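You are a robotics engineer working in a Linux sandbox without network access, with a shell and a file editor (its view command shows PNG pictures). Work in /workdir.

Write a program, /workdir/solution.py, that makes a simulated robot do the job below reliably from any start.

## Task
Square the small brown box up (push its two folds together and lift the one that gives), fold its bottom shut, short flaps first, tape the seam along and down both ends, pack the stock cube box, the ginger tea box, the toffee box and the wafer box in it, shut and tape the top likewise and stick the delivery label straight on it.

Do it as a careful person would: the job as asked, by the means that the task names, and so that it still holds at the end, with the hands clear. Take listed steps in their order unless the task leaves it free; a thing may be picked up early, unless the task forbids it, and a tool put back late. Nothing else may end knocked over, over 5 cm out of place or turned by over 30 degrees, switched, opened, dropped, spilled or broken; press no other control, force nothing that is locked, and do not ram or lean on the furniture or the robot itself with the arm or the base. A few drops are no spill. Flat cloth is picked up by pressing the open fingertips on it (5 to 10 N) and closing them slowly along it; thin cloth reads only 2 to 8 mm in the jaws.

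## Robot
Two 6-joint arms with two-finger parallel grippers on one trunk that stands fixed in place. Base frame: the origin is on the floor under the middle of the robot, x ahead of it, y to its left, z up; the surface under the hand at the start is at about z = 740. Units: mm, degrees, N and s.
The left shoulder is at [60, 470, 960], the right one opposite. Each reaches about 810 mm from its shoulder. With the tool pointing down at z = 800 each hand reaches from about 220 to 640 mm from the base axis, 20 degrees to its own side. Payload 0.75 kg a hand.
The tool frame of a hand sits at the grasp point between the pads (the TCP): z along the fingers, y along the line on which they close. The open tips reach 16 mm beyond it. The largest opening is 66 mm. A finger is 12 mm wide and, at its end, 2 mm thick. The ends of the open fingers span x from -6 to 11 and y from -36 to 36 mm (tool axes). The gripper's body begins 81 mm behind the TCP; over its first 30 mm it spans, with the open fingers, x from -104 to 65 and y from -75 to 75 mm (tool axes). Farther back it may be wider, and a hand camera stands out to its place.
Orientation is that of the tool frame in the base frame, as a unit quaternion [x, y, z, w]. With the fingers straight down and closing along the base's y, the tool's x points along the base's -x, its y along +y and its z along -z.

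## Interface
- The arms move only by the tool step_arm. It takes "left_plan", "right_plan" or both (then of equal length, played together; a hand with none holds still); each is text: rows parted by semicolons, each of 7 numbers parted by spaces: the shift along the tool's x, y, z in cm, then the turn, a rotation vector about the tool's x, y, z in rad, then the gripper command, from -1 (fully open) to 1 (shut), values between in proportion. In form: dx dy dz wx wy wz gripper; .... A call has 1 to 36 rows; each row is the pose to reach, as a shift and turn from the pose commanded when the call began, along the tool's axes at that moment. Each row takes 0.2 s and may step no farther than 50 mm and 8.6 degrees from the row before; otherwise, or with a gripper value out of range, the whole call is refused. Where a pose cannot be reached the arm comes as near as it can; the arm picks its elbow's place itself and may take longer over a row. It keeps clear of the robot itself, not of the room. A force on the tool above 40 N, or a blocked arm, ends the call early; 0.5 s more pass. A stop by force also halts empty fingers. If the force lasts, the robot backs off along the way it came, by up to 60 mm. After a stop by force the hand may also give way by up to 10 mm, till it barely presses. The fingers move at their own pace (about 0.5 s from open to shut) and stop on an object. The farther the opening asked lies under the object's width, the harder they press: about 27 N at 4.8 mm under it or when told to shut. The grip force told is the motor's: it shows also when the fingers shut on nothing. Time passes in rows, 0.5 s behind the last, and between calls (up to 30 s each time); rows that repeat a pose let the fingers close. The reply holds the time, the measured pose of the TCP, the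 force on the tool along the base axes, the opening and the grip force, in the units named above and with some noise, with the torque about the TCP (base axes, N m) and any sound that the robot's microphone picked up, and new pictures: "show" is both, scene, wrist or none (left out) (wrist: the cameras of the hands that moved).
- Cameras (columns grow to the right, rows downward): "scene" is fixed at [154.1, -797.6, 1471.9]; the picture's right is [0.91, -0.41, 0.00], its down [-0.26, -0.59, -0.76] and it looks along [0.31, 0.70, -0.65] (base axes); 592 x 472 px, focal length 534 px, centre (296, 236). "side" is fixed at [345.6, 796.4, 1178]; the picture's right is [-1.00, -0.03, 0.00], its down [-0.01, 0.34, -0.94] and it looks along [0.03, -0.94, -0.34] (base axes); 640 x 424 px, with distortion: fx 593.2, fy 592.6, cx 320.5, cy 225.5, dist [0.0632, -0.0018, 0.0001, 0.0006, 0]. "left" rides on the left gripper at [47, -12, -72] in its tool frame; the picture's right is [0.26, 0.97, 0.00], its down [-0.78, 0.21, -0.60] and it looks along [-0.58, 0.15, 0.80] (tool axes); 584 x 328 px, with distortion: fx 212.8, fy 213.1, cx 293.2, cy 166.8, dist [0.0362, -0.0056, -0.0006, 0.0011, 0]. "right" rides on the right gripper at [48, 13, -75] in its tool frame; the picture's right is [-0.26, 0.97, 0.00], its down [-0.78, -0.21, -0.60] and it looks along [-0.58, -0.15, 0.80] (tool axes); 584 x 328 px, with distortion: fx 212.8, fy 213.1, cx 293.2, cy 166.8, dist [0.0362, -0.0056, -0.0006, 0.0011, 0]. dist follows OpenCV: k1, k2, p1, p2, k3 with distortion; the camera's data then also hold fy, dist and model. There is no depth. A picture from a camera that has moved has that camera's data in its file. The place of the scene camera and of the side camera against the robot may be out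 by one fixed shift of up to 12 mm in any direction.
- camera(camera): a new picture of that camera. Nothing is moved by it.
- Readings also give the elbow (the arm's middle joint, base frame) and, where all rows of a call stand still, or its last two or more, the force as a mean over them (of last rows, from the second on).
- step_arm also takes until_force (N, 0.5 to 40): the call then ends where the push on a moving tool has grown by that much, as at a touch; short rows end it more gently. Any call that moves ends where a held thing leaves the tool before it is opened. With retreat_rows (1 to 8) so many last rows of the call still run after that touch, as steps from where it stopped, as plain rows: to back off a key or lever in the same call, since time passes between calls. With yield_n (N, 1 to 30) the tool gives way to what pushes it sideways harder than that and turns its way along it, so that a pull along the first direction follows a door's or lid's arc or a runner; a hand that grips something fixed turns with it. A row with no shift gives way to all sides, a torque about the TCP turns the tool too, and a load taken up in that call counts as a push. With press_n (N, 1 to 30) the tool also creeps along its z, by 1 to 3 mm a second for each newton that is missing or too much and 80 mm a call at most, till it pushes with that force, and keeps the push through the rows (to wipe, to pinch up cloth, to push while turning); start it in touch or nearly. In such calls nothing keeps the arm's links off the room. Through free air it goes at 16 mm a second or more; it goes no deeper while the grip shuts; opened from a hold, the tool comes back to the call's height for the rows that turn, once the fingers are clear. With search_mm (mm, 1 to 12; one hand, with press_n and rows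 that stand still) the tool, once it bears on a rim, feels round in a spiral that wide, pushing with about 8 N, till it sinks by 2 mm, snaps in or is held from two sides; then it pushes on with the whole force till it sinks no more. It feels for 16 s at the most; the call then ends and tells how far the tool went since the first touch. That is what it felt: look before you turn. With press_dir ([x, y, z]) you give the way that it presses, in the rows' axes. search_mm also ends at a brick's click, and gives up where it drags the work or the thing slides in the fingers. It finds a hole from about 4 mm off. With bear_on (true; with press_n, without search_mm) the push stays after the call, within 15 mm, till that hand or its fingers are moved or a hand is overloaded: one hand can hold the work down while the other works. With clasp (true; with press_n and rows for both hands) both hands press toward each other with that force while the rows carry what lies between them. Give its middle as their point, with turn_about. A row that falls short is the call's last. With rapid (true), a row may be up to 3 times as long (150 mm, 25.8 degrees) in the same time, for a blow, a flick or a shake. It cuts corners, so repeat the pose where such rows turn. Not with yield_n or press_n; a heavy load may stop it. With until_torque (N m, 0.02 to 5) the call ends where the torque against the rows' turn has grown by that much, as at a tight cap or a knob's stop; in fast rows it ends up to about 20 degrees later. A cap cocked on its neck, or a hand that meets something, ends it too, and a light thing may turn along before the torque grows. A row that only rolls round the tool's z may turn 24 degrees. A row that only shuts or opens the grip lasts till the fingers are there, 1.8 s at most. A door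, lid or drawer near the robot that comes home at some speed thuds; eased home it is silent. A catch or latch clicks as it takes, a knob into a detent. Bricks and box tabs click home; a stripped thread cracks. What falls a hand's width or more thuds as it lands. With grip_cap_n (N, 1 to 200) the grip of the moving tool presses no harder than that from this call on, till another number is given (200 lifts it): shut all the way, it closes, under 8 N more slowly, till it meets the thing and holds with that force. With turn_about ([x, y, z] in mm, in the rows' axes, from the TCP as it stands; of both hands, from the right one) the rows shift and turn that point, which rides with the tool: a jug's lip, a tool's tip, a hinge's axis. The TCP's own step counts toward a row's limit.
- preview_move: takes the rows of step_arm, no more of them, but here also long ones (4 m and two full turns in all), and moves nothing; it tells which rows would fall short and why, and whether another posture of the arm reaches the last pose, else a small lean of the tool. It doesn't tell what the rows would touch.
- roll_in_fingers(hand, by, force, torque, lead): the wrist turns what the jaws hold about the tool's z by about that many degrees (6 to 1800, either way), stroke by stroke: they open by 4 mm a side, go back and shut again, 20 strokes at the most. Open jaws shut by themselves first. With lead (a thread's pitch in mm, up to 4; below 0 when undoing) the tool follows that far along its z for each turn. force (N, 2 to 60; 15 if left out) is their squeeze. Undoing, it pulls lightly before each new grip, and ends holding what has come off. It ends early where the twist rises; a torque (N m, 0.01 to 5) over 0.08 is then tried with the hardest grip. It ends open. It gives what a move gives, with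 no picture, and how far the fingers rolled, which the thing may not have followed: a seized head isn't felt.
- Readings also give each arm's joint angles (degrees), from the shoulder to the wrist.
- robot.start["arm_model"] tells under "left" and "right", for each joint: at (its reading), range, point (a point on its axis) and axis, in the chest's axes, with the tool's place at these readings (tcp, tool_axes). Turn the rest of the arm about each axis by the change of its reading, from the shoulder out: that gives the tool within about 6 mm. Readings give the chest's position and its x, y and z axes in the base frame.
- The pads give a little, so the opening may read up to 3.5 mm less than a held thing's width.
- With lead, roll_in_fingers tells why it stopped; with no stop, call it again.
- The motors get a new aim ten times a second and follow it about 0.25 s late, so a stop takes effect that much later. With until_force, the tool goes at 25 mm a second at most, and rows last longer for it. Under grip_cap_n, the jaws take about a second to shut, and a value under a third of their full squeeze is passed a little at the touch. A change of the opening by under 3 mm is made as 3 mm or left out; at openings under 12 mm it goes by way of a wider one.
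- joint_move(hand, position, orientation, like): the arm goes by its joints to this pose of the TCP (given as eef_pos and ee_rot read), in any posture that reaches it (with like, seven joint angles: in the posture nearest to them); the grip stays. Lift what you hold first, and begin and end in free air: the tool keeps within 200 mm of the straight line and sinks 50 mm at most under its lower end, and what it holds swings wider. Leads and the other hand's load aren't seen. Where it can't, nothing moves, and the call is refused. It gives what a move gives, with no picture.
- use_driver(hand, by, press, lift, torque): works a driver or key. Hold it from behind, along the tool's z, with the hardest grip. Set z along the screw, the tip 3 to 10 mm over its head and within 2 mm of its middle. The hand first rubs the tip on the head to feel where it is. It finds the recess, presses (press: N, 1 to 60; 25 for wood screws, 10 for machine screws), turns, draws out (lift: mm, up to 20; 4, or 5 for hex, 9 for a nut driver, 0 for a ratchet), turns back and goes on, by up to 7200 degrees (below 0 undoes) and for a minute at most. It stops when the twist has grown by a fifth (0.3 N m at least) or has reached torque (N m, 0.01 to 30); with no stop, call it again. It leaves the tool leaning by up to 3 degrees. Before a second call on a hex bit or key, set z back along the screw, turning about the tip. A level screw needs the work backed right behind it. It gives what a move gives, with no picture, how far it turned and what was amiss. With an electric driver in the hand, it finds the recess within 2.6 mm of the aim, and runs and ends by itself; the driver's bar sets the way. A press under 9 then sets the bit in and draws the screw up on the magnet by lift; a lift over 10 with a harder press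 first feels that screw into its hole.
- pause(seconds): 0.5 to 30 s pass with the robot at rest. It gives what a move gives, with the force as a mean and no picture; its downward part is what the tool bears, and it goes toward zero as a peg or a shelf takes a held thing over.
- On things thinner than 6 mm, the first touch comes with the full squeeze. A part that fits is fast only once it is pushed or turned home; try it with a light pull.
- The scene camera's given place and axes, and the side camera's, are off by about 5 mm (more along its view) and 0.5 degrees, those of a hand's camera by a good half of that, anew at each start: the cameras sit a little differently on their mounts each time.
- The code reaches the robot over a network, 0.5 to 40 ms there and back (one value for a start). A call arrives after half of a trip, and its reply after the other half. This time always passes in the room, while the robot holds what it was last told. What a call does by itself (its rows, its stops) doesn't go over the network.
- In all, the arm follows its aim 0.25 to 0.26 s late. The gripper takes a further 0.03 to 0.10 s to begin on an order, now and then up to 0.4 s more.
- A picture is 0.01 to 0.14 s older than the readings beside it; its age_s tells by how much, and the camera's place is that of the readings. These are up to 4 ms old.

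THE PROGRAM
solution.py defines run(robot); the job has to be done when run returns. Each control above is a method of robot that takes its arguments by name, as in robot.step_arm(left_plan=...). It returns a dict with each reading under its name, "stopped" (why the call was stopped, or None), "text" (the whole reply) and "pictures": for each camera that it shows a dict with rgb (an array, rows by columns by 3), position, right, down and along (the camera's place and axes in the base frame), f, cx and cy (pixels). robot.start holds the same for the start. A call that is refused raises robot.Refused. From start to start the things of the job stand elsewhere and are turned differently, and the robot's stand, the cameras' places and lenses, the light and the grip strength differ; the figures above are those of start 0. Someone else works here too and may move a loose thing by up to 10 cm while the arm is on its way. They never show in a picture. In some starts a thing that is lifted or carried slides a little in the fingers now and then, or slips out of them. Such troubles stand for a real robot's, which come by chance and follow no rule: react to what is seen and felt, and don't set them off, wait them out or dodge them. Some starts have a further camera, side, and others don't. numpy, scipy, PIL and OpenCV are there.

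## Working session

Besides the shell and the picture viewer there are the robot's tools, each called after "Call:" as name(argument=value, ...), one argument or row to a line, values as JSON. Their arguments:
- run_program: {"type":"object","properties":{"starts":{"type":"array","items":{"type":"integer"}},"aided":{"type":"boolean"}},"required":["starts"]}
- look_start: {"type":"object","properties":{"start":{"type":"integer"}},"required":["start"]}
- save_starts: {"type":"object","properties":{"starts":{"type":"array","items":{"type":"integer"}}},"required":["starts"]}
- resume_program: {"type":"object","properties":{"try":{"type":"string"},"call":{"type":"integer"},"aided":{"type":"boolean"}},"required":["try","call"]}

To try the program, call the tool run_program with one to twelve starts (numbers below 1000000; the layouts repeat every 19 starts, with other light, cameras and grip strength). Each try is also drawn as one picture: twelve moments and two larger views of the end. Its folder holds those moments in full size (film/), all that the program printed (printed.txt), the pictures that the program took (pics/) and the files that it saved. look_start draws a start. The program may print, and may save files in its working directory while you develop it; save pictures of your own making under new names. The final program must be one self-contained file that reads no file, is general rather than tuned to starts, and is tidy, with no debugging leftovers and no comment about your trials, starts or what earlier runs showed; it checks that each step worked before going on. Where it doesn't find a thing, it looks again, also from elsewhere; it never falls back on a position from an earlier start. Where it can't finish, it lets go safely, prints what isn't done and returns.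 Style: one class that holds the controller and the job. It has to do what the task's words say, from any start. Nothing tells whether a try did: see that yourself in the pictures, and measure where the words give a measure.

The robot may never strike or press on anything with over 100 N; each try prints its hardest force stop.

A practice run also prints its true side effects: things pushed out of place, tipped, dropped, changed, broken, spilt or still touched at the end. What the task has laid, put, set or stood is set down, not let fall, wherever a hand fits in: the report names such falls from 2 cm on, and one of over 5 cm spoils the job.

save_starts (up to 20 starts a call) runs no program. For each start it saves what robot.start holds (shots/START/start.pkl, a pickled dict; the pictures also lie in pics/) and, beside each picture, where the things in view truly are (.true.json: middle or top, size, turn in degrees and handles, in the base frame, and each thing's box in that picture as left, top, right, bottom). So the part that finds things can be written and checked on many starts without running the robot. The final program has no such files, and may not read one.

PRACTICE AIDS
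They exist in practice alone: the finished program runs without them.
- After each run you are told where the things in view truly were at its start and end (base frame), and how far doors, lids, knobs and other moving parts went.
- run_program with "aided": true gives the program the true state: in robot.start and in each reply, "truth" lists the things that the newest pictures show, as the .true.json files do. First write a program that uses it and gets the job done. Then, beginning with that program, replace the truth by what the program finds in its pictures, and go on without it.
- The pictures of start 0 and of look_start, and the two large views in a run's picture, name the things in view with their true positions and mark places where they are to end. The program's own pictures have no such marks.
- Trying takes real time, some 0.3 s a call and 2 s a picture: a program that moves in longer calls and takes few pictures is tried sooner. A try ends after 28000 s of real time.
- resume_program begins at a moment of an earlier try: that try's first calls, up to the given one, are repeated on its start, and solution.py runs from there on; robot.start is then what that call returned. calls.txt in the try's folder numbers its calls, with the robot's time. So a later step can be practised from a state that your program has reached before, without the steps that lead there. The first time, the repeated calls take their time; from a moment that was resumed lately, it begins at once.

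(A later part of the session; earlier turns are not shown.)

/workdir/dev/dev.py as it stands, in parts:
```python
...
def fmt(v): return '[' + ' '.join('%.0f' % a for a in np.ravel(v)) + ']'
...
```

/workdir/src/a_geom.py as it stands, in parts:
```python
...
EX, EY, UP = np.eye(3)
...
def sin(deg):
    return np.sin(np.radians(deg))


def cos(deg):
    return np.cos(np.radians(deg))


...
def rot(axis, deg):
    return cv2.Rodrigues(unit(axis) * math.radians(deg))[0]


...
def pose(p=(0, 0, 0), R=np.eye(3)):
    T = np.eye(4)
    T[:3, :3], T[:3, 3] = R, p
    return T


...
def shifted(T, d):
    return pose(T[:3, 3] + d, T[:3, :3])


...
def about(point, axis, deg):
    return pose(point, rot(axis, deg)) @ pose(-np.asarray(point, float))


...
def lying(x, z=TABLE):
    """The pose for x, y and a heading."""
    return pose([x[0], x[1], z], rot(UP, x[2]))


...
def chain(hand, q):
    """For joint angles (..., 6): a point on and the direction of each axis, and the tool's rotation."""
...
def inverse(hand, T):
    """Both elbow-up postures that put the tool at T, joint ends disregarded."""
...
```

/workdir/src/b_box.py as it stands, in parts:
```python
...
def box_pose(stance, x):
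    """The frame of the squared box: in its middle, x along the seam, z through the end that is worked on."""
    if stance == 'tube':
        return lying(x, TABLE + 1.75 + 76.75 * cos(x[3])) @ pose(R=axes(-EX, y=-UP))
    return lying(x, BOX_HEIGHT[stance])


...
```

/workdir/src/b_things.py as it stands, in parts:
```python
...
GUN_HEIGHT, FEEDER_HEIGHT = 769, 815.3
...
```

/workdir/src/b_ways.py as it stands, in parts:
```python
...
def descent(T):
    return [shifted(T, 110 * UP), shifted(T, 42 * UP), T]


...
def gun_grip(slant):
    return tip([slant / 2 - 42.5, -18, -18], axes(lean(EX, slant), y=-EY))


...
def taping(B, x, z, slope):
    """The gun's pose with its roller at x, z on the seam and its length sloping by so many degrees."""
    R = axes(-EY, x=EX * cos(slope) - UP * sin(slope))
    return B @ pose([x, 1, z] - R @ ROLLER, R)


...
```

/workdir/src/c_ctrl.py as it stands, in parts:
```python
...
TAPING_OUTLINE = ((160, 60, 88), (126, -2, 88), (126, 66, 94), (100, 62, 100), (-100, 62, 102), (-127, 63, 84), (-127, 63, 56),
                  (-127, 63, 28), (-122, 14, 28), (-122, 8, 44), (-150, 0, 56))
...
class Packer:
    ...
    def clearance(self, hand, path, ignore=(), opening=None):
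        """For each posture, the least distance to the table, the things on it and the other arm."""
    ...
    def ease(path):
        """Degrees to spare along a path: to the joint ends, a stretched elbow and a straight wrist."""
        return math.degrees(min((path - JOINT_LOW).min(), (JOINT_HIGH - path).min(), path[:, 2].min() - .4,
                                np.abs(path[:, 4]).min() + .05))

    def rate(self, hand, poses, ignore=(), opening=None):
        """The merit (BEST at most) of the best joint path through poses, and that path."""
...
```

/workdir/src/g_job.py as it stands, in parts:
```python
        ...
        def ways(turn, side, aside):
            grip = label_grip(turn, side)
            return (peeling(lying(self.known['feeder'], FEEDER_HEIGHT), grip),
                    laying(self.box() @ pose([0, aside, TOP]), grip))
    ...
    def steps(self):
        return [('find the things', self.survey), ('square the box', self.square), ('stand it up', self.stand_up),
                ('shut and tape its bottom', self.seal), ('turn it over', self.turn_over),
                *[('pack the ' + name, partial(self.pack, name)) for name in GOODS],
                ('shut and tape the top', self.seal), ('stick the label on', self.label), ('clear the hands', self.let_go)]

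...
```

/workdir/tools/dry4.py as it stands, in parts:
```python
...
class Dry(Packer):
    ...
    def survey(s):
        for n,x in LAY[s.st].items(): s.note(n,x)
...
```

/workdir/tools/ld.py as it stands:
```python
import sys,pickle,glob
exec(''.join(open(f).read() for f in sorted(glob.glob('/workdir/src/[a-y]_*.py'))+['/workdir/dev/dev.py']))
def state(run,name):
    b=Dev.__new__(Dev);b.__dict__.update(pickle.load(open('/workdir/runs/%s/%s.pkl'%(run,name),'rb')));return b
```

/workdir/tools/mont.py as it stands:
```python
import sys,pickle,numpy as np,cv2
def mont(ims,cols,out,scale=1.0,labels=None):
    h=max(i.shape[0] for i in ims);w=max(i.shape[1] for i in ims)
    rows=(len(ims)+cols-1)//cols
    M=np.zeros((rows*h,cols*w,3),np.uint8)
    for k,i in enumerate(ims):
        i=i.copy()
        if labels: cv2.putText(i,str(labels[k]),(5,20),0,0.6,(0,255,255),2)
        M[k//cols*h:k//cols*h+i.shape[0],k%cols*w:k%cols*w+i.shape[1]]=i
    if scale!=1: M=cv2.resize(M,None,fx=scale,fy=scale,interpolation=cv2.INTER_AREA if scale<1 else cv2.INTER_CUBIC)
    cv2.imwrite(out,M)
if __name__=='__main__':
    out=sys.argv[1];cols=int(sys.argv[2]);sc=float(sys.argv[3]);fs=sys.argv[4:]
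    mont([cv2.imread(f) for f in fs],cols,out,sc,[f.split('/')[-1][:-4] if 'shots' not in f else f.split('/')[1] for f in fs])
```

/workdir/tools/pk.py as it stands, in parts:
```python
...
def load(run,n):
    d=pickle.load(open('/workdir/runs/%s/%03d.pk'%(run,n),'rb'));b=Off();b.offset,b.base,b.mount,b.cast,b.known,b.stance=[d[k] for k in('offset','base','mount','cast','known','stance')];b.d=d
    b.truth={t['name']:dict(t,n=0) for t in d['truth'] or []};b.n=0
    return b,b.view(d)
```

Call:
run_program(
  starts=[0,1,5,12],
  aided=true,
)

```text
start 0: the program ran to its end; ended at 435 s after 151 calls; force stops 0; side effects: order carton front bottom is still touched; order gun is still touched; picture: runs/053_start0/film.png
truly, at the start (base frame, mm): small brown box middle [446.0, -216.0, 742.0], turned -52.0 degrees; stock cube box middle [340.0, 80.0, 755.0], turned -7.0 degrees; small brown box inside top [411.0, -243.0, 818.0], turned -52.0 degrees; ginger tea box middle [362.0, 188.0, 760.0], turned -79.0 degrees; toffee box middle [470.0, 8.0, 756.0], turned 137.0 degrees; wafer box middle [443.0, 196.0, 759.0], turned -95.0 degrees; delivery label middle [559.0, 233.0, 815.0], turned -60.0 degrees; small brown box left bottom flap middle [357.0, -240.0, 748.0], turned to 0.0 degrees (shut 90.0, open 0.0); small brown box front bottom flap middle [376.0, -270.0, 742.0], turned to 0.0 degrees (shut 90.0, open 0.0); small brown box left wall middle [425.0, -188.0, 748.0], turned to 2.0 degrees (shut 90.0, open 0.0); small brown box left top flap middle [492.0, -136.0, 748.0], turned to 0.0 degrees (shut 90.0, open 0.0); label feeder middle [582.0, 246.0, 777.0], turned -60.0 degrees; small brown box back bottom flap middle [468.0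, -389.0, 751.0], turned to 0.0 degrees (shut 90.0, open 0.0); small brown box front top flap middle [516.0, -161.0, 742.0], turned to 0.0 degrees (shut 90.0, open 0.0); small brown box back wall middle [538.0, -334.0, 751.0], turned to 178.0 degrees (shut 90.0, open 0.0); small brown box right bottom flap middle [492.0, -414.0, 744.0], turned to -0.0 degrees (shut 90.0, open 0.0)
truly, at the end (base frame, mm): small brown box middle [384.0, -51.0, 866.0], turned 176.0 degrees; stock cube box middle [340.0, 80.0, 755.0], turned -7.0 degrees; small brown box inside top [378.0, -127.0, 911.0], turned 176.0 degrees; ginger tea box middle [362.0, 188.0, 760.0], turned -79.0 degrees; toffee box middle [486.0, 47.0, 756.0], turned 151.0 degrees; wafer box middle [443.0, 196.0, 759.0], turned -95.0 degrees; delivery label middle [559.0, 233.0, 815.0], turned -60.0 degrees; small brown box front bottom flap middle [381.0, -89.0, 917.0], turned to 90.3 degrees (shut 90.0, open 0.0); red tape gun middle [365.0, -122.0, 1056.0], turned 174.0 degrees; small brown box left bottom flap middle [451.0, -133.0, 913.0], turned to 90.0 degrees (shut 90.0, open 0.0); small brown box back bottom flap middle [374.0, -166.0, 917.0], turned to 90.3 degrees (shut 90.0, open 0.0); small brown box left wall middle [489.0, -136.0, 866.0], turned to 89.7 degrees (shut 90.0, open 0.0); small brown box right bottom flap middle [304.0, -122.0, 913.0], turned to 90.0 degrees (shut 90.0, open 0.0); small brown box back wall middle [371.0, -204.0, 866.0], turned to 90.3 degrees (shut 90.0, open 0.0); small brown box front top flap middle [384.0, -52.0, 778.0], turned to 2.4 degrees (shut 90.0, open 0.0); small brown box left top flap middle [489.0, -136.0, 782.0], turned to -0.0 degrees (shut 90.0, open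 0.0)
truly, parts that move: small brown box left bottom flap turns from 90 (shut) to 0 (open) degrees: 0 at the start, 0 to 123 on the way, 90 at the end; small brown box front bottom flap turns from 90 (shut) to 0 (open) degrees: 0 at the start, -1.4 to 90.3 on the way, 90.3 at the end; small brown box left wall turns from 90 (shut) to 0 (open) degrees: 2 at the start, 2 to 89.9 on the way, 89.7 at the end; small brown box left top flap turns from 90 (shut) to 0 (open) degrees: 0 at the start, 0 to 0 on the way, -0 at the end; small brown box back bottom flap turns from 90 (shut) to 0 (open) degrees: 0 at the start, -10.8 to 90.3 on the way, 90.3 at the end; small brown box front top flap turns from 90 (shut) to 0 (open) degrees: 0 at the start, 0 to 4 on the way, 2.4 at the end; small brown box back wall turns from 90 (shut) to 0 (open) degrees: 178 at the start, 90.1 to 178 on the way, 90.3 at the end; small brown box right bottom flap turns from 90 (shut) to 0 (open) degrees: -0 at the start, -0 to 129 on the way, 90 at the end
Could not shut and tape its bottom: a move is out of reach.

start 1: the program ran to its end; ended at 866 s after 323 calls; force stops 1, the hardest at 48 N; side effects: none; picture: runs/053_start1/film.png
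truly, at the start (base frame, mm): stock cube box middle [301.0, 81.0, 755.0], turned 11.0 degrees; small brown box inside top [327.0, -147.0, 818.0], turned -64.0 degrees; ginger tea box middle [289.0, 215.0, 760.0], turned 27.0 degrees; toffee box middle [429.0, 60.0, 756.0], turned 164.0 degrees; wafer box middle [425.0, 203.0, 759.0], turned 168.0 degrees; delivery label middle [573.0, 167.0, 815.0], turned -78.0 degrees; small brown box left wall middle [352.0, -96.0, 748.0], turned to 2.0 degrees (shut 90.0, open 0.0); small brown box back wall middle [432.0, -263.0, 751.0], turned to 178.0 degrees (shut 90.0, open 0.0); small brown box front bottom flap middle [288.0, -166.0, 742.0], turned to 0.0 degrees (shut 90.0, open 0.0); small brown box front top flap middle [448.0, -90.0, 742.0], turned to 0.0 degrees (shut 90.0, open 0.0); small brown box left bottom flap middle [276.0, -133.0, 748.0], turned to 0.0 degrees (shut 90.0, open 0.0); small brown box left top flap middle [429.0, -60.0, 748.0], turned to 0.0 degrees (shut 90.0, open 0.0); small brown box back bottom flap middle [352.0, -302.0, 751.0], turned to 0.0 degrees (shut 90.0, open 0.0); small brown box back top flap middle [513.0, -225.0, 751.0], turned to 0.0 degrees (shut 90.0, open 0.0); small brown box right wall middle [448.0, -295.0, 744.0], turned to 2.0 degrees (shut 90.0, open 0.0); small brown box right bottom flap middle [371.0, -332.0, 744.0], turned to -0.0 degrees (shut 90.0, open 0.0)
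truly, at the end (base frame, mm): small brown box middle [465.0, -65.0, 792.0], turned -9.0 degrees; stock cube box middle [410.0, -92.0, 762.0], turned 172.0 degrees; small brown box inside top [453.0, -140.0, 748.0], turned -9.0 degrees; ginger tea box middle [498.0, -193.0, 767.0], turned 174.0 degrees; toffee box middle [396.0, -173.0, 763.0], turned 170.0 degrees; wafer box middle [507.0, -113.0, 766.0], turned -7.0 degrees; delivery label middle [573.0, 167.0, 815.0], turned -78.0 degrees; small brown box left top flap middle [344.0, -123.0, 877.0], turned to 1.3 degrees (shut 90.0, open 0.0); small brown box left wall middle [343.0, -123.0, 792.0], turned to 89.5 degrees (shut 90.0, open 0.0); small brown box front top flap middle [465.0, -65.0, 881.0], turned to 1.0 degrees (shut 90.0, open 0.0); small brown box back top flap middle [442.0, -214.0, 881.0], turned to 3.4 degrees (shut 90.0, open 0.0); small brown box left bottom flap middle [381.0, -129.0, 746.0], turned to 89.8 degrees (shut 90.0, open 0.0); small brown box back wall middle [442.0, -217.0, 792.0], turned to 90.5 degrees (shut 90.0, open 0.0); small brown box front bottom flap middle [459.0, -102.0, 742.0], turned to 90.1 degrees (shut 90.0, open 0.0); small brown box back bottom flap middle [448.0, -179.0, 742.0], turned to 90.1 degrees (shut 90.0, open 0.0); small brown box right top flap middle [564.0, -158.0, 877.0], turned to 0.0 degrees (shut 90.0, open 0.0)
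truly, parts that move: small brown box left wall turns from 90 (shut) to 0 (open) degrees: 2 at the start, 2 to 93.1 on the way, 89.5 at the end; small brown box back wall turns from 90 (shut) to 0 (open) degrees: 178 at the start, 86.9 to 178 on the way, 90.5 at the end; small brown box front bottom flap turns from 90 (shut) to 0 (open) degrees: 0 at the start, -1.3 to 90.3 on the way, 90.1 at the end; small brown box front top flap turns from 90 (shut) to 0 (open) degrees: 0 at the start, -21 to 1.8 on the way, 1 at the end; small brown box left bottom flap turns from 90 (shut) to 0 (open) degrees: 0 at the start, 0 to 121.7 on the way, 89.8 at the end; small brown box left top flap turns from 90 (shut) to 0 (open) degrees: 0 at the start, 0 to 1.3 on the way, 1.3 at the end; small brown box back bottom flap turns from 90 (shut) to 0 (open) degrees: 0 at the start, -9.5 to 90.3 on the way, 90.1 at the end; small brown box back top flap turns from 90 (shut) to 0 (open) degrees: 0 at the start, -24.3 to 3.4 on the way, 3.4 at the end
Could not shut and tape the top: a move ended early: stopped in row 16 (right hand): the force on the tool passed its limit at 48 N (the readings are from after the stop); the commanded pose is now the measured one.

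start 5: the program ran to its end; ended at 870 s after 323 calls; force stops 1, the hardest at 49 N; side effects: order carton left top is still touched; picture: runs/053_start5/film.png
truly, at the start (base frame, mm): small brown box middle [322.0, -156.0, 742.0], turned -75.0 degrees; stock cube box middle [264.0, 54.0, 755.0], turned -14.0 degrees; small brown box inside top [279.0, -168.0, 818.0], turned -75.0 degrees; ginger tea box middle [252.0, 188.0, 760.0], turned -7.0 degrees; toffee box middle [401.0, 119.0, 756.0], turned 4.0 degrees; wafer box middle [391.0, 267.0, 759.0], turned -93.0 degrees; delivery label middle [526.0, 86.0, 815.0], turned -72.0 degrees; small brown box left wall middle [313.0, -122.0, 748.0], turned to 2.0 degrees (shut 90.0, open 0.0); label feeder middle [551.0, 94.0, 777.0], turned -72.0 degrees; small brown box left bottom flap middle [231.0, -144.0, 748.0], turned to 0.0 degrees (shut 90.0, open 0.0); small brown box left top flap middle [395.0, -100.0, 748.0], turned to 0.0 degrees (shut 90.0, open 0.0); small brown box front bottom flap middle [236.0, -179.0, 742.0], turned to 0.0 degrees (shut 90.0, open 0.0); small brown box front top flap middle [408.0, -132.0, 742.0], turned to 0.0 degrees (shut 90.0, open 0.0); small brown box back wall middle [361.0, -300.0, 751.0], turned to 178.0 degrees (shut 90.0, open 0.0); small brown box back bottom flap middle [276.0, -324.0, 751.0], turned to 0.0 degrees (shut 90.0, open 0.0); small brown box back top flap middle [447.0, -277.0, 751.0], turned to 0.0 degrees (shut 90.0, open 0.0)
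truly, at the end (base frame, mm): small brown box middle [451.0, -70.0, 792.0], turned -9.0 degrees; stock cube box middle [397.0, -96.0, 762.0], turned -11.0 degrees; small brown box inside top [439.0, -145.0, 748.0], turned -9.0 degrees; ginger tea box middle [485.0, -198.0, 767.0], turned 173.0 degrees; toffee box middle [381.0, -175.0, 763.0], turned -8.0 degrees; wafer box middle [494.0, -117.0, 766.0], turned -8.0 degrees; delivery label middle [526.0, 86.0, 815.0], turned -72.0 degrees; small brown box left top flap middle [330.0, -127.0, 877.0], turned to 2.4 degrees (shut 90.0, open 0.0); small brown box left wall middle [329.0, -127.0, 792.0], turned to 89.8 degrees (shut 90.0, open 0.0); small brown box front top flap middle [451.0, -71.0, 881.0], turned to 1.5 degrees (shut 90.0, open 0.0); small brown box back top flap middle [427.0, -219.0, 881.0], turned to 3.5 degrees (shut 90.0, open 0.0); small brown box left bottom flap middle [366.0, -133.0, 746.0], turned to 89.9 degrees (shut 90.0, open 0.0); small brown box back wall middle [426.0, -221.0, 792.0], turned to 90.2 degrees (shut 90.0, open 0.0); small brown box front bottom flap middle [445.0, -107.0, 742.0], turned to 90.2 degrees (shut 90.0, open 0.0); small brown box back bottom flap middle [433.0, -184.0, 742.0], turned to 90.2 degrees (shut 90.0, open 0.0); small brown box right top flap middle [549.0, -164.0, 877.0], turned to 0.0 degrees (shut 90.0, open 0.0)
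truly, parts that move: small brown box left wall turns from 90 (shut) to 0 (open) degrees: 2 at the start, 2 to 91.4 on the way, 89.8 at the end; small brown box left bottom flap turns from 90 (shut) to 0 (open) degrees: 0 at the start, 0 to 128.7 on the way, 89.9 at the end; small brown box left top flap turns from 90 (shut) to 0 (open) degrees: 0 at the start, 0 to 2.4 on the way, 2.4 at the end; small brown box front bottom flap turns from 90 (shut) to 0 (open) degrees: 0 at the start, -1.5 to 90.3 on the way, 90.2 at the end; small brown box front top flap turns from 90 (shut) to 0 (open) degrees: 0 at the start, -21.9 to 1.9 on the way, 1.5 at the end; small brown box back wall turns from 90 (shut) to 0 (open) degrees: 178 at the start, 88.7 to 178 on the way, 90.2 at the end; small brown box back bottom flap turns from 90 (shut) to 0 (open) degrees: 0 at the start, -11.5 to 90.3 on the way, 90.2 at the end; small brown box back top flap turns from 90 (shut) to 0 (open) degrees: 0 at the start, -24.4 to 3.5 on the way, 3.5 at the end
Could not shut and tape the top: a move ended early: stopped in row 16 (right hand): the force on the tool passed its limit at 49 N (the readings are from after the stop); the commanded pose is now the measured one.

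start 12: the program ran to its end; ended at 383 s after 134 calls; force stops 0; side effects: order carton front bottom is still touched; order gun is still touched; picture: runs/053_start12/film.png
truly, at the start (base frame, mm): small brown box middle [375.0, -162.0, 742.0], turned -86.0 degrees; stock cube box middle [292.0, -3.0, 755.0], turned 175.0 degrees; small brown box inside top [331.0, -165.0, 818.0], turned -86.0 degrees; ginger tea box middle [338.0, 165.0, 760.0], turned -4.0 degrees; toffee box middle [424.0, 55.0, 756.0], turned 36.0 degrees; wafer box middle [282.0, 277.0, 759.0], turned 164.0 degrees; delivery label middle [543.0, 120.0, 815.0], turned -65.0 degrees; small brown box left wall middle [373.0, -127.0, 748.0], turned to 2.0 degrees (shut 90.0, open 0.0); small brown box left bottom flap middle [288.0, -133.0, 748.0], turned to 0.0 degrees (shut 90.0, open 0.0); small brown box front bottom flap middle [286.0, -168.0, 742.0], turned to 0.0 degrees (shut 90.0, open 0.0); small brown box back wall middle [386.0, -311.0, 751.0], turned to 178.0 degrees (shut 90.0, open 0.0); small brown box left top flap middle [457.0, -121.0, 748.0], turned to 0.0 degrees (shut 90.0, open 0.0); small brown box front top flap middle [464.0, -155.0, 742.0], turned to 0.0 degrees (shut 90.0, open 0.0); small brown box back bottom flap middle [297.0, -317.0, 751.0], turned to 0.0 degrees (shut 90.0, open 0.0); small brown box back top flap middle [474.0, -305.0, 751.0], turned to 0.0 degrees (shut 90.0, open 0.0); small brown box right wall middle [388.0, -346.0, 744.0], turned to 2.0 degrees (shut 90.0, open 0.0)
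truly, at the end (base frame, mm): small brown box middle [376.0, -69.0, 866.0], turned 170.0 degrees; stock cube box middle [292.0, -3.0, 755.0], turned 175.0 degrees; small brown box inside top [363.0, -145.0, 911.0], turned 170.0 degrees; ginger tea box middle [338.0, 165.0, 760.0], turned -4.0 degrees; toffee box middle [424.0, 55.0, 756.0], turned 36.0 degrees; wafer box middle [282.0, 277.0, 759.0], turned 164.0 degrees; delivery label middle [543.0, 120.0, 815.0], turned -65.0 degrees; small brown box front bottom flap middle [370.0, -107.0, 917.0], turned to 90.3 degrees (shut 90.0, open 0.0); red tape gun middle [349.0, -142.0, 1056.0], turned 162.0 degrees; small brown box left bottom flap middle [436.0, -157.0, 913.0], turned to 90.0 degrees (shut 90.0, open 0.0); small brown box back bottom flap middle [357.0, -183.0, 917.0], turned to 90.3 degrees (shut 90.0, open 0.0); small brown box left wall middle [473.0, -164.0, 866.0], turned to 89.8 degrees (shut 90.0, open 0.0); small brown box right bottom flap middle [290.0, -133.0, 913.0], turned to 90.0 degrees (shut 90.0, open 0.0); small brown box back wall middle [350.0, -221.0, 866.0], turned to 90.2 degrees (shut 90.0, open 0.0); small brown box front top flap middle [376.0, -70.0, 778.0], turned to 1.7 degrees (shut 90.0, open 0.0); small brown box right wall middle [253.0, -127.0, 866.0], turned to 89.8 degrees (shut 90.0, open 0.0)
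truly, parts that move: small brown box left wall turns from 90 (shut) to 0 (open) degrees: 2 at the start, 2 to 90.2 on the way, 89.8 at the end; small brown box left bottom flap turns from 90 (shut) to 0 (open) degrees: 0 at the start, 0 to 124.5 on the way, 90 at the end; small brown box front bottom flap turns from 90 (shut) to 0 (open) degrees: 0 at the start, -1 to 90.3 on the way, 90.3 at the end; small brown box back wall turns from 90 (shut) to 0 (open) degrees: 178 at the start, 89.8 to 178 on the way, 90.2 at the end; small brown box left top flap turns from 90 (shut) to 0 (open) degrees: 0 at the start, 0 to 0 on the way, 0 at the end; small brown box front top flap turns from 90 (shut) to 0 (open) degrees: 0 at the start, 0 to 1.8 on the way, 1.7 at the end; small brown box back bottom flap turns from 90 (shut) to 0 (open) degrees: 0 at the start, -11.4 to 90.3 on the way, 90.3 at the end; small brown box back top flap turns from 90 (shut) to 0 (open) degrees: 0 at the start, -0.4 to 1.4 on the way, 1.4 at the end
Could not shut and tape its bottom: a move is out of reach.
```

```bash
cd /workdir && for s in 0 12; do echo == $s; a=$(grep -n 'take_gun/reach' runs/053_start$s/log.txt | tail -1 | cut -d: -f2 | cut -d' ' -f1); ./lt 053_start$s $((a)) $((a+16)) 'travel|put' | cut -c1-220; done; echo; ./lg 053_start1 296 323 'travel.*\| *$|fit' | cut -c1-230; grep -h 'STRIP' runs/053_start{1,5}/log.txt
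```

```text
== 0
fit 142 tape/take_gun/gun_in_hand:1474 [ 3.7 0.1 -10.8] hits [31] of [64] doubt 0.7
143 F[7 1 -5] w21.9 phi 90 t88 [134 2 -8] fk [137 0 -9]
144 F[9 1 -3] w22.1 phi 85 t88 [126 -2 -9] fk [122 -5 -8]
145 F[4 -1 -8] w22.2 phi 85 t88 [124 1 36] fk [121 -5 35]
146 F[-7 -2 -5] w21.9 phi 100 t89 [100 6 72] fk [101 -1 71]
147 F[1 0 4] w21.9 phi 103 t90 [96 8 66] fk [98 2 64] < rip
148 F[7 1 2] w22.1 phi 105 t90 [47 5 66] fk [53 3 63] < rip
149 tape/tape_far:1492 L [425 -71 936] F[3 -2 15]
150 F[5 2 1] w21.9 phi 105 t90 [-96 7 66] fk [-92 4 63] < rip, rip, rip, rip
TROUBLE 150 shut and tape its bottom Trouble('a move is out of reach') ['seal:1537', 'tape:1504', 'tape_near:1496', 'roll:1478', 'move:846']
== 12
fit 125 tape/take_gun/gun_in_hand:1474 [ 4.2 -0.6 -12.7] hits [28] of [78] doubt 0.9
126 F[6 1 -4] w21.9 phi 90 t91 [133 -7 -10] fk [137 -1 -11]
127 F[11 1 -3] w22.1 phi 84 t92 [128 -9 -10] fk [124 -7 -8]
128 F[4 -1 -8] w22.3 phi 85 t92 [126 -7 34] fk [122 -6 35] < rip
129 F[-7 -1 -6] w21.9 phi 101 t92 [99 -4 72] fk [101 -2 73]
130 F[2 0 5] w21.9 phi 104 t93 [92 -1 66] fk [96 4 66] < rip
131 F[6 2 3] w21.9 phi 105 t92 [45 -3 67] fk [51 3 64] < rip
132 tape/tape_far:1492 L [414 -84 935] F[1 -1 13]
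133 F[5 2 2] w21.9 phi 104 t92 [-96 0 66] fk [-91 5 62] < rip, rip, rip, rip
TROUBLE 133 shut and tape its bottom Trouble('a move is out of reach') ['seal:1537', 'tape:1504', 'tape_near:1496', 'roll:1478', 'move:846']

297 put:1164 | R [413 -206 822] e[-4 0 -1] F[0 1 2] w51.7 | wafer [427 -199 810] y-1 t18
298 put/settle:1165 | R [412 -206 820] e[-4 1 -3] F[0 0 2] w51.7 | wafer [426 -198 808] y-1 t18
299 put:1166 | R [414 -204 788] e[-5 1 -2] F[-3 0 4] w51.7 | wafer [428 -196 776] y-1 t18
300 put/jaws:1168 | R [415 -204 788] e[-3 1 -3] F[0 0 1] w62.9 | ginge [429 -276 767] y-178 t0 | wafer [428 -193 766] y-1 t0
301 put:1169 | R [407 -230 985] e[0 -1 -4] F[0 1 -2] w62.7 | wafer [428 -195 766] y0 t0
MARK 9 call 302
SAW upright [370 -232 -2 0 6 -11 3 -27] error [-7 -3 0]
307 slide:1359 | L [342 -126 821] e[-2 1 0] F[-4 5 2] | R [334 -336 821] e[-1 -2 -1] F[2 -1 -4] w65.8
308 slide/settle:1360 | L [343 -127 820] e[-1 0 -1] F[-3 4 2] | R [335 -334 821] e[0 1 0] F[1 0 -4] w65.8
309 slide:1361 | L [352 -137 822] e[8 6 0] F[-7 32 10] | R [340 -327 822] e[4 -8 0] F[2 -24 -2] w65.8 | small [387 -154 792] y-3 t90 | stock [336 -187 762] y178 t0 | ginge [433 -279 767] y180 t0 | toffe [329 -269 763] y175 t0 | wa
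310 slide:1362 | L [371 -19 817] e[-2 1 -5] F[3 -4 -4] | R [346 -268 822] e[-1 -1 1] F[3 1 -2] w65.8 | small [409 -67 792] y-7 t90 | stock [356 -97 762] y174 t0 | ginge [448 -194 767] y177 t0 | toffe [345 -179 763] y172 t0 | wafer
SAW upright [399 -144 -7 -1 3 -11 3 -26] error [-1 0 0]
315 bend_long_flaps:1369 | L [415 -13 898] e[-1 1 -5] F[4 -4 -2] | R [382 -273 901] e[-1 0 -2] F[2 0 -2] w65.8 | btf 3 ftf 1 | stock [356 -95 762] y174 t0 | toffe [345 -177 763] y172 t0
SAW upright [400 -144 -8 1 4 7 4 3] error [0 -1 -1]
321 shut/fold:1404 | R [278 -125 926] e[-1 0 0] F[0 0 2]
322 shut/fold:1405 | R [330 -121 922] e[2 11 93] F[-4 -3 -1] | small [465 -65 792] y-9 t90 | stock [410 -92 762] y172 t0 | ginge [498 -193 767] y174 t0 | toffe [396 -173 763] y170 t0 | wafer [507 -113 766] y-7 t0
> 322 stopped in row 16 (right hand): the force on the tool passed its limit at 48 N (the readings are from after the stop); the commanded pose is now the measured one
TROUBLE 322 shut and tape the top Trouble('a move ended early: stopped in row 16 (right hand): the force on the tool passed its limit at 48 N (the readings are from after the stop); the commanded pose is now the measured one') ['s
STRIP 24 0.09090909090909091 9 1.0
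STRIP 9 0.0 69 1.0
```

```bash
cd /workdir && grep -h 'hue' runs/053_start{1,5}/log.txt; for s in 0 12 1 5; do grep -h 'take_gun:' runs/053_start$s/log.txt | cut -c1-200; grep -h 'take_gun/move' runs/053_start$s/log.txt | cut -c1-200; grep -h gun_in_hand runs/053_start$s/log.txt | grep fit; done; cat tools/full.py; python3 - <<'EOF'
import pickle,glob
for s in (1,5):
    print([f for f in sorted(glob.glob('/workdir/runs/053_start%d/*.pk'%s)) if 'strip' in pickle.load(open(f,'rb'))['where']])
EOF
```

```text
hue 1 [32 32 26 5 -1 2 -0 -1 0 -1 -1 -1 -1 1 -0 -2 -2]
hue 1 [-41 -48 -54 -56 11 15 5 -5 -15 -23 -27]
hue -1 [-0 -0 -1 -1 -1 -1 0 -1 -1 -2 -2 -1 -1 -1 -1 -2 -0]
hue -1 [63 59 48 44 34 25 25 27 34 49 61]
hue 1 [-1 -1 -1 -0 0 0 -1 -0 0 0 0 0 0 -0 -0 -1 0]
hue 1 [-49 -50 -50 -50 -32 -3 -13 -21 -27 -32 -33]
hue -1 [76 74 75 74 73 72 72 71 70 66 45 13 1 -0 -0 -0 -1]
hue -1 [47 43 41 40 39 42 50 60 64 66 68]
139 seal/tape/take_gun/move:1472 t=398 | R [488 -588 943] e[-0 1 -4] F[-1 -0 -6] w21.9 | | red t [516 -557 912] y16 t52
fit 142 seal/tape/take_gun/gun_in_hand:1474 [ 3.7 0.1 -10.8] hits [31] of [64] doubt 0.7
121 seal/tape/take_gun/move:1472 t=344 | R [403 -584 927] e[-2 -1 -4] F[-0 0 -7] w21.9 | | red t [431 -566 911] y22 t51
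fit 125 seal/tape/take_gun/gun_in_hand:1474 [ 4.2 -0.6 -12.7] hits [28] of [78] doubt 0.9
121 seal/tape/take_gun/move:1472 t=347 | R [441 -537 943] e[-1 0 -4] F[1 -2 -6] w21.8 | | red t [463 -503 914] y26 t49
fit 124 seal/tape/take_gun/gun_in_hand:1474 [-1.4 4.4 3.2] hits [43] of [78] doubt 0.2
122 seal/tape/take_gun/move:1472 t=348 | R [350 -610 930] e[-1 -1 -3] F[0 0 -7] w21.8 | | red t [385 -593 914] y13 t52
fit 126 seal/tape/take_gun/gun_in_hand:1474 [ 0.4 3.4 -0.4] hits [52] of [82] doubt 0.2
# full.py cols scale files.pk -> view/a.png
import sys,pickle,numpy as np,cv2,os
sys.path.insert(0,'/workdir/tools')
from mont import mont
cols,sc=int(sys.argv[1]),float(sys.argv[2]);ims=[]
for f in sys.argv[3:]:
    p=pickle.load(open(f,'rb'))['p'];im=p['rgb'][:,:,::-1]
    ims.append(cv2.resize((255*(im/255.)**.8).astype(np.uint8),None,fx=sc,fy=sc,interpolation=cv2.INTER_CUBIC))
mont(ims,cols,'/workdir/view/a.png',labels=[f.split('start')[-1].rsplit('.',1)[0] for f in sys.argv[3:]])
['/workdir/runs/053_start1/148.pk', '/workdir/runs/053_start1/151.pk']
['/workdir/runs/053_start5/150.pk', '/workdir/runs/053_start5/152.pk']
```

```bash
cd /workdir && python3 tools/full.py 2 1 runs/053_start1/{148,151}.pk runs/053_start5/{150,152}.pk; for s in 1 5; do echo == $s; a=$(grep -n 'take_gun/reach' runs/053_start$s/log.txt | tail -1 | cut -d: -f2 | cut -d' ' -f1); ./lt 053_start$s $((a+2)) $((a+16)) 'travel|put' | cut -c1-220; done
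```

```text
== 1
125 F[1 0 -2] w21.8 phi 89 t91 [132 7 -6] fk [136 -1 -8]
126 F[10 0 -4] w22.1 phi 85 t91 [124 5 -8] fk [123 -5 -9]
127 F[4 0 -7] w22.1 phi 84 t91 [125 5 37] fk [121 -4 36]
128 F[-5 -2 -6] w21.8 phi 100 t92 [97 10 73] fk [100 -1 72] < rip
129 F[-1 0 3] w21.8 phi 103 t92 [91 11 67] fk [96 3 65] < rip
130 F[6 1 1] w21.8 phi 104 t92 [46 9 66] fk [51 3 64] < rip
131 tape/tape_far:1492 L [422 -78 934] F[2 -2 14] w65.8
132 F[4 2 2] w21.8 phi 103 t92 [-96 10 65] fk [-93 4 65] < rip, rip, rip, rip
133 F[1 0 -2] w21.8 phi 52 t91 [-133 6 54] fk [-129 -1 58]
134 F[1 0 -1] w21.8 phi 30 t90 [-133 5 51] fk [-129 0 57]
135 F[-3 1 -2] w22.1 phi 31 t91 [-126 7 4] fk [-121 3 10]
136 F[-5 1 -5] w22.1 phi 59 t91 [-131 5 -3] fk [-125 2 1] < snap
137 tape:1505 F[0 1 -8] w22.1 red t [173 -104 1046] y-9 t90
138 tape:1506 L [433 6 1007] F[6 -4 1] w65.8
== 5
127 F[4 0 -5] w21.8 phi 89 t91 [135 -3 -8] fk [137 0 -9]
128 F[10 1 -5] w21.8 phi 85 t91 [124 -7 -10] fk [121 -4 -9]
129 F[2 -1 -8] w21.8 phi 85 t91 [124 -6 34] fk [120 -4 35]
130 F[-7 -1 -6] w21.8 phi 101 t91 [98 -3 74] fk [99 0 74]
131 F[2 1 3] w21.8 phi 103 t92 [95 -3 66] fk [97 3 66] < rip
132 F[6 1 2] w21.8 phi 104 t91 [49 -4 66] fk [52 4 64] < rip
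133 tape/tape_far:1492 L [415 -74 935] F[1 -1 14]
134 F[5 2 2] w21.8 phi 104 t91 [-95 -3 66] fk [-92 3 62] < rip, rip, rip, rip
135 F[0 0 -1] w21.8 phi 53 t90 [-133 -6 56] fk [-129 0 57]
136 F[1 0 -2] w21.8 phi 31 t90 [-134 -4 54] fk [-129 1 57]
137 F[-5 0 -1] w21.8 phi 33 t90 [-128 -5 5] fk [-121 2 11] < rip
138 F[-5 1 -6] w21.8 phi 60 t90 [-134 -5 0] fk [-125 3 1] < snap
139 tape:1505 F[0 2 -8] w21.8 red t [166 -114 1050] y-9 t89
140 tape:1506 L [422 10 1007] F[4 -4 -1]
```

View /workdir/view/a.png

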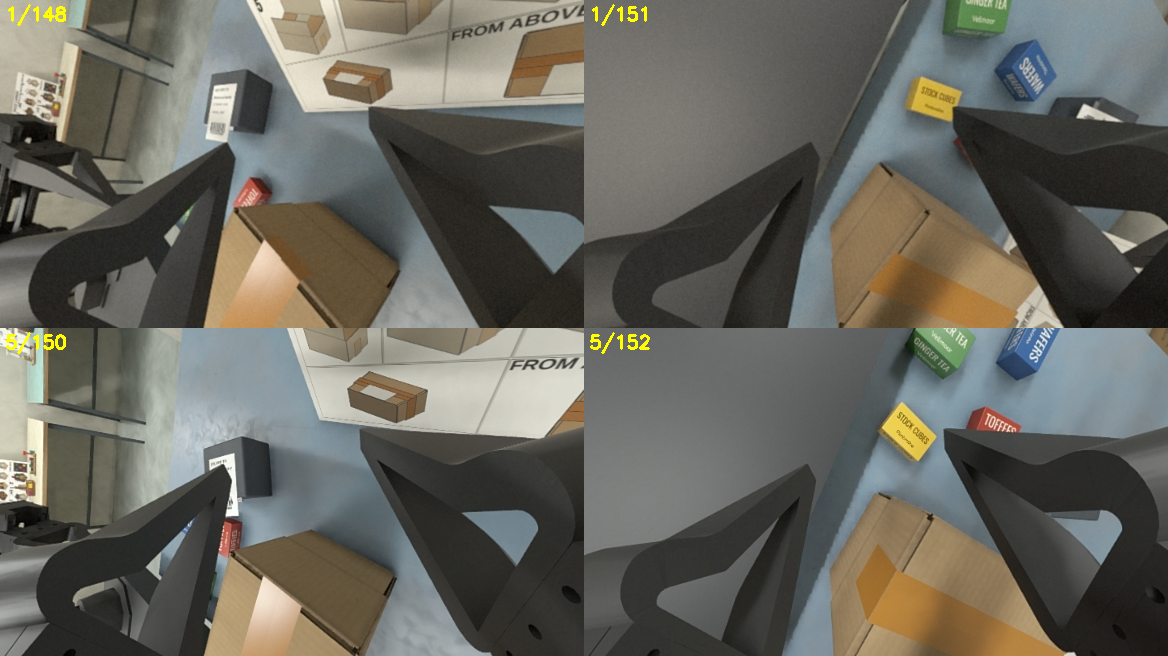

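```bash
cd /workdir
cat > /tmp/t.py <<'EOF'
import sys; sys.argv=['x']
exec(open('/workdir/tools/dry4.py').read().split("if __name__")[0])
b=Dry(0);b.survey()
for st in ('inverted','upright'):
  for x in ([365,-146,-10],[378,-127,-4],[390,-146,-6],[405,-146,-6],[390,-146,4],[390,-146,-15]):
    B=box_pose(st,x);o=[]
    for sl in (0,6,12,19,25,31,37):
        g=gun_grip(19)@pose(R=rot(EY,sl-19))
        assert abs(g[0,2]-sin(sl))<1e-6
        P=b.ways('right',[taping(B,*s)@g for s in TAPING_OUTLINE])
        o.append('%3d/%3d'%max((b.ease(p),b.clearance('right',p,('box','arm','tape gun'),22).min()) for p in P) if P else '  -    ')
    print(st,x,*o)
B=box_pose('inverted',[390,-146,-6])
for sl in (6,19,31):
  g=gun_grip(19)@pose(R=rot(EY,sl-19))
  for s in (TAPING_OUTLINE[0],TAPING_OUTLINE[7],TAPING_OUTLINE[8]):print(sl,s,[fmt(np.degrees(q)) for q in inverse('right',taping(B,*s)@g)])
EOF
python3 /tmp/t.py
```

```text
inverted [365, -146, -10]  15/ 35  16/ 41  15/ 49   -      11/ 72  20/ 86  29/100
inverted [378, -127, -4]  14/ 26  14/ 30  15/ 36   8/ 46   -      16/ 69  19/ 82
inverted [390, -146, -6]  12/ 18  13/ 23  14/ 29   8/ 40   -      16/ 64  20/ 78
inverted [405, -146, -6]  13/ 19  13/ 23  14/ 30  11/ 40   -      12/ 64  10/ 78
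inverted [390, -146, 4]   7/-14   5/-14   5/-12   6/ -4   -       -       -    
inverted [390, -146, -15]  21/ 57  22/ 65  16/ 74   -      10/ 96  20/104  29/108
upright [365, -146, -10]  14/  7  14/ 11  15/ 16  18/ 21  10/ 26   -      14/ 34
upright [378, -127, -4]  13/  7  13/ 11  14/ 16  15/ 21  14/ 26   -      10/ 34
upright [390, -146, -6]  12/  7  11/ 11  12/ 16  13/ 21  14/ 26   -      11/ 34
upright [405, -146, -6]  12/  7  12/ 11  12/ 16  14/ 21  15/ 26   -       9/ 34
upright [390, -146, 4]   5/-24   4/-22   3/-21   3/-18   4/-11   6/ -3   -    
upright [390, -146, -15]  19/  7  20/ 11  21/ 16  21/ 21  10/ 26   -      14/ 34
6 (160, 60, 88) ['[13 32 68 87 70 -101]', '[13 32 68 -93 -70 79]']
6 (-127, 63, 28) ['[83 -21 155 -174 42 113]', '[83 -21 155 6 -42 -67]']
6 (-122, 14, 28) ['[81 -8 159 -177 58 116]', '[81 -8 159 3 -58 -64]']
19 (160, 60, 88) ['[14 31 61 71 70 -87]', '[14 31 61 -109 -70 93]']
19 (-127, 63, 28) ['[96 -22 151 -132 39 81]', '[96 -22 151 48 -39 -99]']
19 (-122, 14, 28) ['[94 -12 155 -144 50 96]', '[94 -12 155 36 -50 -84]']
31 (160, 60, 88) ['[16 33 51 55 74 -75]', '[16 33 51 -125 -74 105]']
31 (-127, 63, 28) ['[104 -19 144 -104 48 60]', '[104 -19 144 76 -48 -120]']
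31 (-122, 14, 28) ['[103 -11 149 -116 51 76]', '[103 -11 149 64 -51 -104]']
```

```bash
cd /workdir && grep -h 'toffe' runs/053_start0/log.txt | cut -c1-200 | head -8; cat > /tmp/t.py <<'EOF'
import sys; sys.argv=['x']
exec(open('/workdir/tools/dry4.py').read().split("if __name__")[0])
b=Dry(0);b.survey()
for st in ('inverted','upright'):
  for x,sl in (([365,-146,-10],16),([390,-146,-6],21),([390,-146,-15],16)):
    B=box_pose(st,x);sl+=7*(st=='upright')
    g=gun_grip(19)@pose(R=rot(EY,sl-19))
    S=[(x,60,102) for x in (0,-50,-100)]+[(-127,63,a) for a in (98,84,70,56,42,28)]
    print(st,x,fmt([np.degrees(inverse('right',taping(B,*s)@g)[0][4]) for s in S]))
class D(Dry):
    def play(s,paths,**o):
        if 'right' in s.holding and sys._getframe(1).f_code.co_name=='travel':
            p=np.array(paths['right']);print(s.st,fmt(np.cross(s.load['right'][:3], chain('right', p)[2][:, 2])[:, 1]))
        Dry.play(s,paths,**o)
for st in (0,12,1,5):
    b=D(st)
    for w,f in b.steps()[:4]:f()
EOF
python3 /tmp/t.py
```

```text
SAW toffee box [472 2 137 0] error [2 -6 -0]
57 square/make_room/shift_goods/lift_goods/move:1193 t=165 | L [436 35 866] e[-3 1 -6] F[4 -6 -3] w46.8 | | toffe [442 32 852] y137 t0
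58 square/make_room/shift_goods/put/reach/travel:876 t=167 | L [477 48 878] e[-2 1 -2] F[-5 6 -1] w46.8 | | toffe [485 48 864] y150 t0
59 square/make_room/shift_goods/put/move:1164 t=169 | L [478 49 811] e[-0 2 -1] F[1 -2 1] w46.8 | | toffe [486 48 797] y151 t0
60 square/make_room/shift_goods/put/settle:1165 t=170 | L [479 48 808] e[0 2 -4] F[1 -2 1] w46.8 | | toffe [486 47 795] y151 t0
61 square/make_room/shift_goods/put/move:1166 t=172 | L [479 48 770] e[1 1 0] F[-3 3 5] w46.9 | | toffe [486 47 756] y151 t0
inverted [365, -146, -10] [60 56 51 44 31 14 10 29 47]
inverted [390, -146, -6] [66 63 58 53 40 24 4 19 40]
inverted [390, -146, -15] [57 52 46 39 26 10 13 30 47]
upright [365, -146, -10] [58 54 49 42 27 11 21 41 60]
upright [390, -146, -6] [63 59 55 49 35 17 10 33 55]
upright [390, -146, -15] [55 50 45 38 23 10 22 41 58]Traceback (most recent call last):
  File "/tmp/t.py", line 17, in <module>
    for w,f in b.steps()[:4]:f()
                             ~^^
  File "<string>", line 1537, in seal
  File "<string>", line 1502, in tape
  File "<string>", line 1467, in take_gun
  File "<string>", line 53, in take
  File "<string>", line 1157, in take
Trouble: the fingers missed the tape gun
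```

```bash
cd /workdir && cat > /tmp/t.py <<'EOF'
import sys; sys.argv=['x']
exec(open('/workdir/tools/dry4.py').read().split("if __name__")[0])
class D(Dry):
    def route(s,h,*a):
        r=Dry.route(s,h,*a)
        if h in s.holding and s.holding[h][0]=='tape gun':
            p=np.vstack([np.linspace(a,b,8) for a,b in zip(r,r[1:])]);print(s.st,fmt(np.cross(s.load['right'][:3], chain('right', p)[2][:, 2])[:, 1]))
        return r
for st in (0,12,1,5):
    b=D(st)
    for w,f in b.steps()[:4]:f()
for st in range(19):
    b=Dry(st);b.survey();o=[]
    for top in (50,62,74,86):
        def scr(slant,aside):
            G, grip = lying(b.known['tape gun'], GUN_HEIGHT), gun_grip(slant)
            way = [G @ pose([-a * cos(aside), 0, 0]) @ about([148, -57, -29], rot(UP, -aside) @ EY, a) @ grip for a in np.linspace(12,top,6)]
            return descent(G @ grip) + way + [shifted(way[-1], 45 * UP)]
        o.append(fmt([b.rate('right',scr(15,a),('tape gun','table','box'),44)[0] for a in (-20,0,20,40,60,80)]))
    print(st,*o)
EOF
python3 /tmp/t.py
```

```text
0 [27 27 26 25 23 20 18 15 15 21 26 30 30 28 22 14 14 3 -8 -18 -22 -19 -9 4]
0 [3 3 2 2 1 1 0 -0 -0 -6 -9 -11 -10 -10 -10 -11 -11 -1 8 16 21 24 24 21 21 25 28 30 31 31 29 27]
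12 [28 30 28 22 13 2 -8 -17 -17 -14 -12 -10 -9 -8 -8 -8 -8 -7 -6 -5 -3 -1 2 4]
12 [3 2 -0 -1 -3 -4 -6 -7 -7 -1 1 0 -4 -9 -13 -13 -13 -5 5 14 22 27 29 28]
1 [27 28 27 26 25 23 21 18 18 21 24 26 27 27 27 26 26 26 16 -1 -15 -20 -12 4]
1 [3 -2 -7 -11 -15 -19 -23 -26 -26 -21 -7 11 25 29 23 14 14 19 23 26 28 29 29 27]
5 [29 29 30 30 30 30 30 30 30 31 32 32 31 30 28 25 25 20 9 -3 -15 -23 -25 -20 -20 -17 -13 -10 -6 -3 -0 3]
5 [2 -1 -4 -7 -10 -13 -16 -18 -18 -17 -16 -14 -13 -10 -8 -6 -6 9 21 29 32 28 20 8 8 15 20 24 27 28 29 29]
0 [18 16 -999 -999 14 25] [18 -999 -999 -999 -999 11] [-999 -999 -999 -999 -999 -999] [-999 -999 -999 -999 -999 -999]
1 [16 26 17 15 22 26] [15 -999 -999 -999 -999 21] [15 -999 -999 -999 -999 -999] [-999 -999 -999 -999 -999 -999]
2 [-999 22 21 22 26 26] [-999 -999 -999 -999 10 26] [-999 -999 -999 -999 -999 18] [-999 -999 -999 -999 -999 -999]
3 [-999 -1 21 23 23 23] [-999 -999 -999 6 23 23] [-999 -999 -999 -999 1 23] [-999 -999 -999 -999 -999 20]
4 [-999 -999 12 12 12 12] [-999 -999 -999 12 12 12] [-999 -999 -999 -999 12 12] [-999 -999 -999 -999 -999 12]
5 [-999 -6 1 1 1 1] [-999 -7 -22 -9 1 1] [-999 -999 -999 -999 -999 1] [-999 -999 -999 -999 -999 -6]
6 [19 26 23 18 22 26] [16 19 -999 -999 -999 17] [15 -999 -999 -999 -999 -999] [15 -999 -999 -999 -999 -999]
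7 [15 -999 -999 -999 9 24] [-999 -999 -999 -999 -999 5] [-999 -999 -999 -999 -999 -999] [-999 -999 -999 -999 -999 -999]
8 [-999 -999 17 17 17 17] [-999 -999 -999 -2 17 17] [-999 -999 -999 -999 4 17] [-999 -999 -999 -999 -999 17]
9 [-999 -999 -999 -999 18 22] [-999 -999 -999 -999 -999 16] [-999 -999 -999 -999 -999 -999] [-999 -999 -999 -999 -999 -999]
10 [-999 -999 18 21 21 21] [-999 -999 -999 -0 21 21] [-999 -999 -999 -999 2 21] [-999 -999 -999 -999 -999 21]
11 [-999 -999 -999 -7 -7 -7] [-999 -999 -999 -7 -7 -7] [-999 -999 -999 -999 -7 -7] [-999 -999 -999 -999 -999 -7]
12 [16 26 22 19 24 26] [10 15 -999 -999 -999 22] [9 -999 -999 -999 -999 -999] [-999 -999 -999 -999 -999 -999]
13 [26 26 -4 -999 -999 16] [26 10 -999 -999 -999 -999] [25 -999 -999 -999 -999 -999] [17 -999 -999 -999 -999 -999]
14 [-999 8 22 25 25 25] [-999 -999 -999 -999 22 25] [-999 -999 -999 -999 -999 25] [-999 -999 -999 -999 -999 17]
15 [14 26 21 19 25 26] [8 8 -999 -999 -999 23] [8 -999 -999 -999 -999 -999] [-999 -999 -999 -999 -999 -999]
16 [-999 19 20 23 26 26] [-999 -999 -999 -999 16 26] [-999 -999 -999 -999 -999 21] [-999 -999 -999 -999 -999 -999]
17 [16 18 -999 -999 19 26] [16 -999 -999 -999 -999 18] [-999 -999 -999 -999 -999 -999] [-999 -999 -999 -999 -999 -999]
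18 [24 26 5 -999 -999 23] [22 -4 -999 -999 -999 -999] [22 -999 -999 -999 -999 -999] [-3 -999 -999 -999 -999 -999]
```

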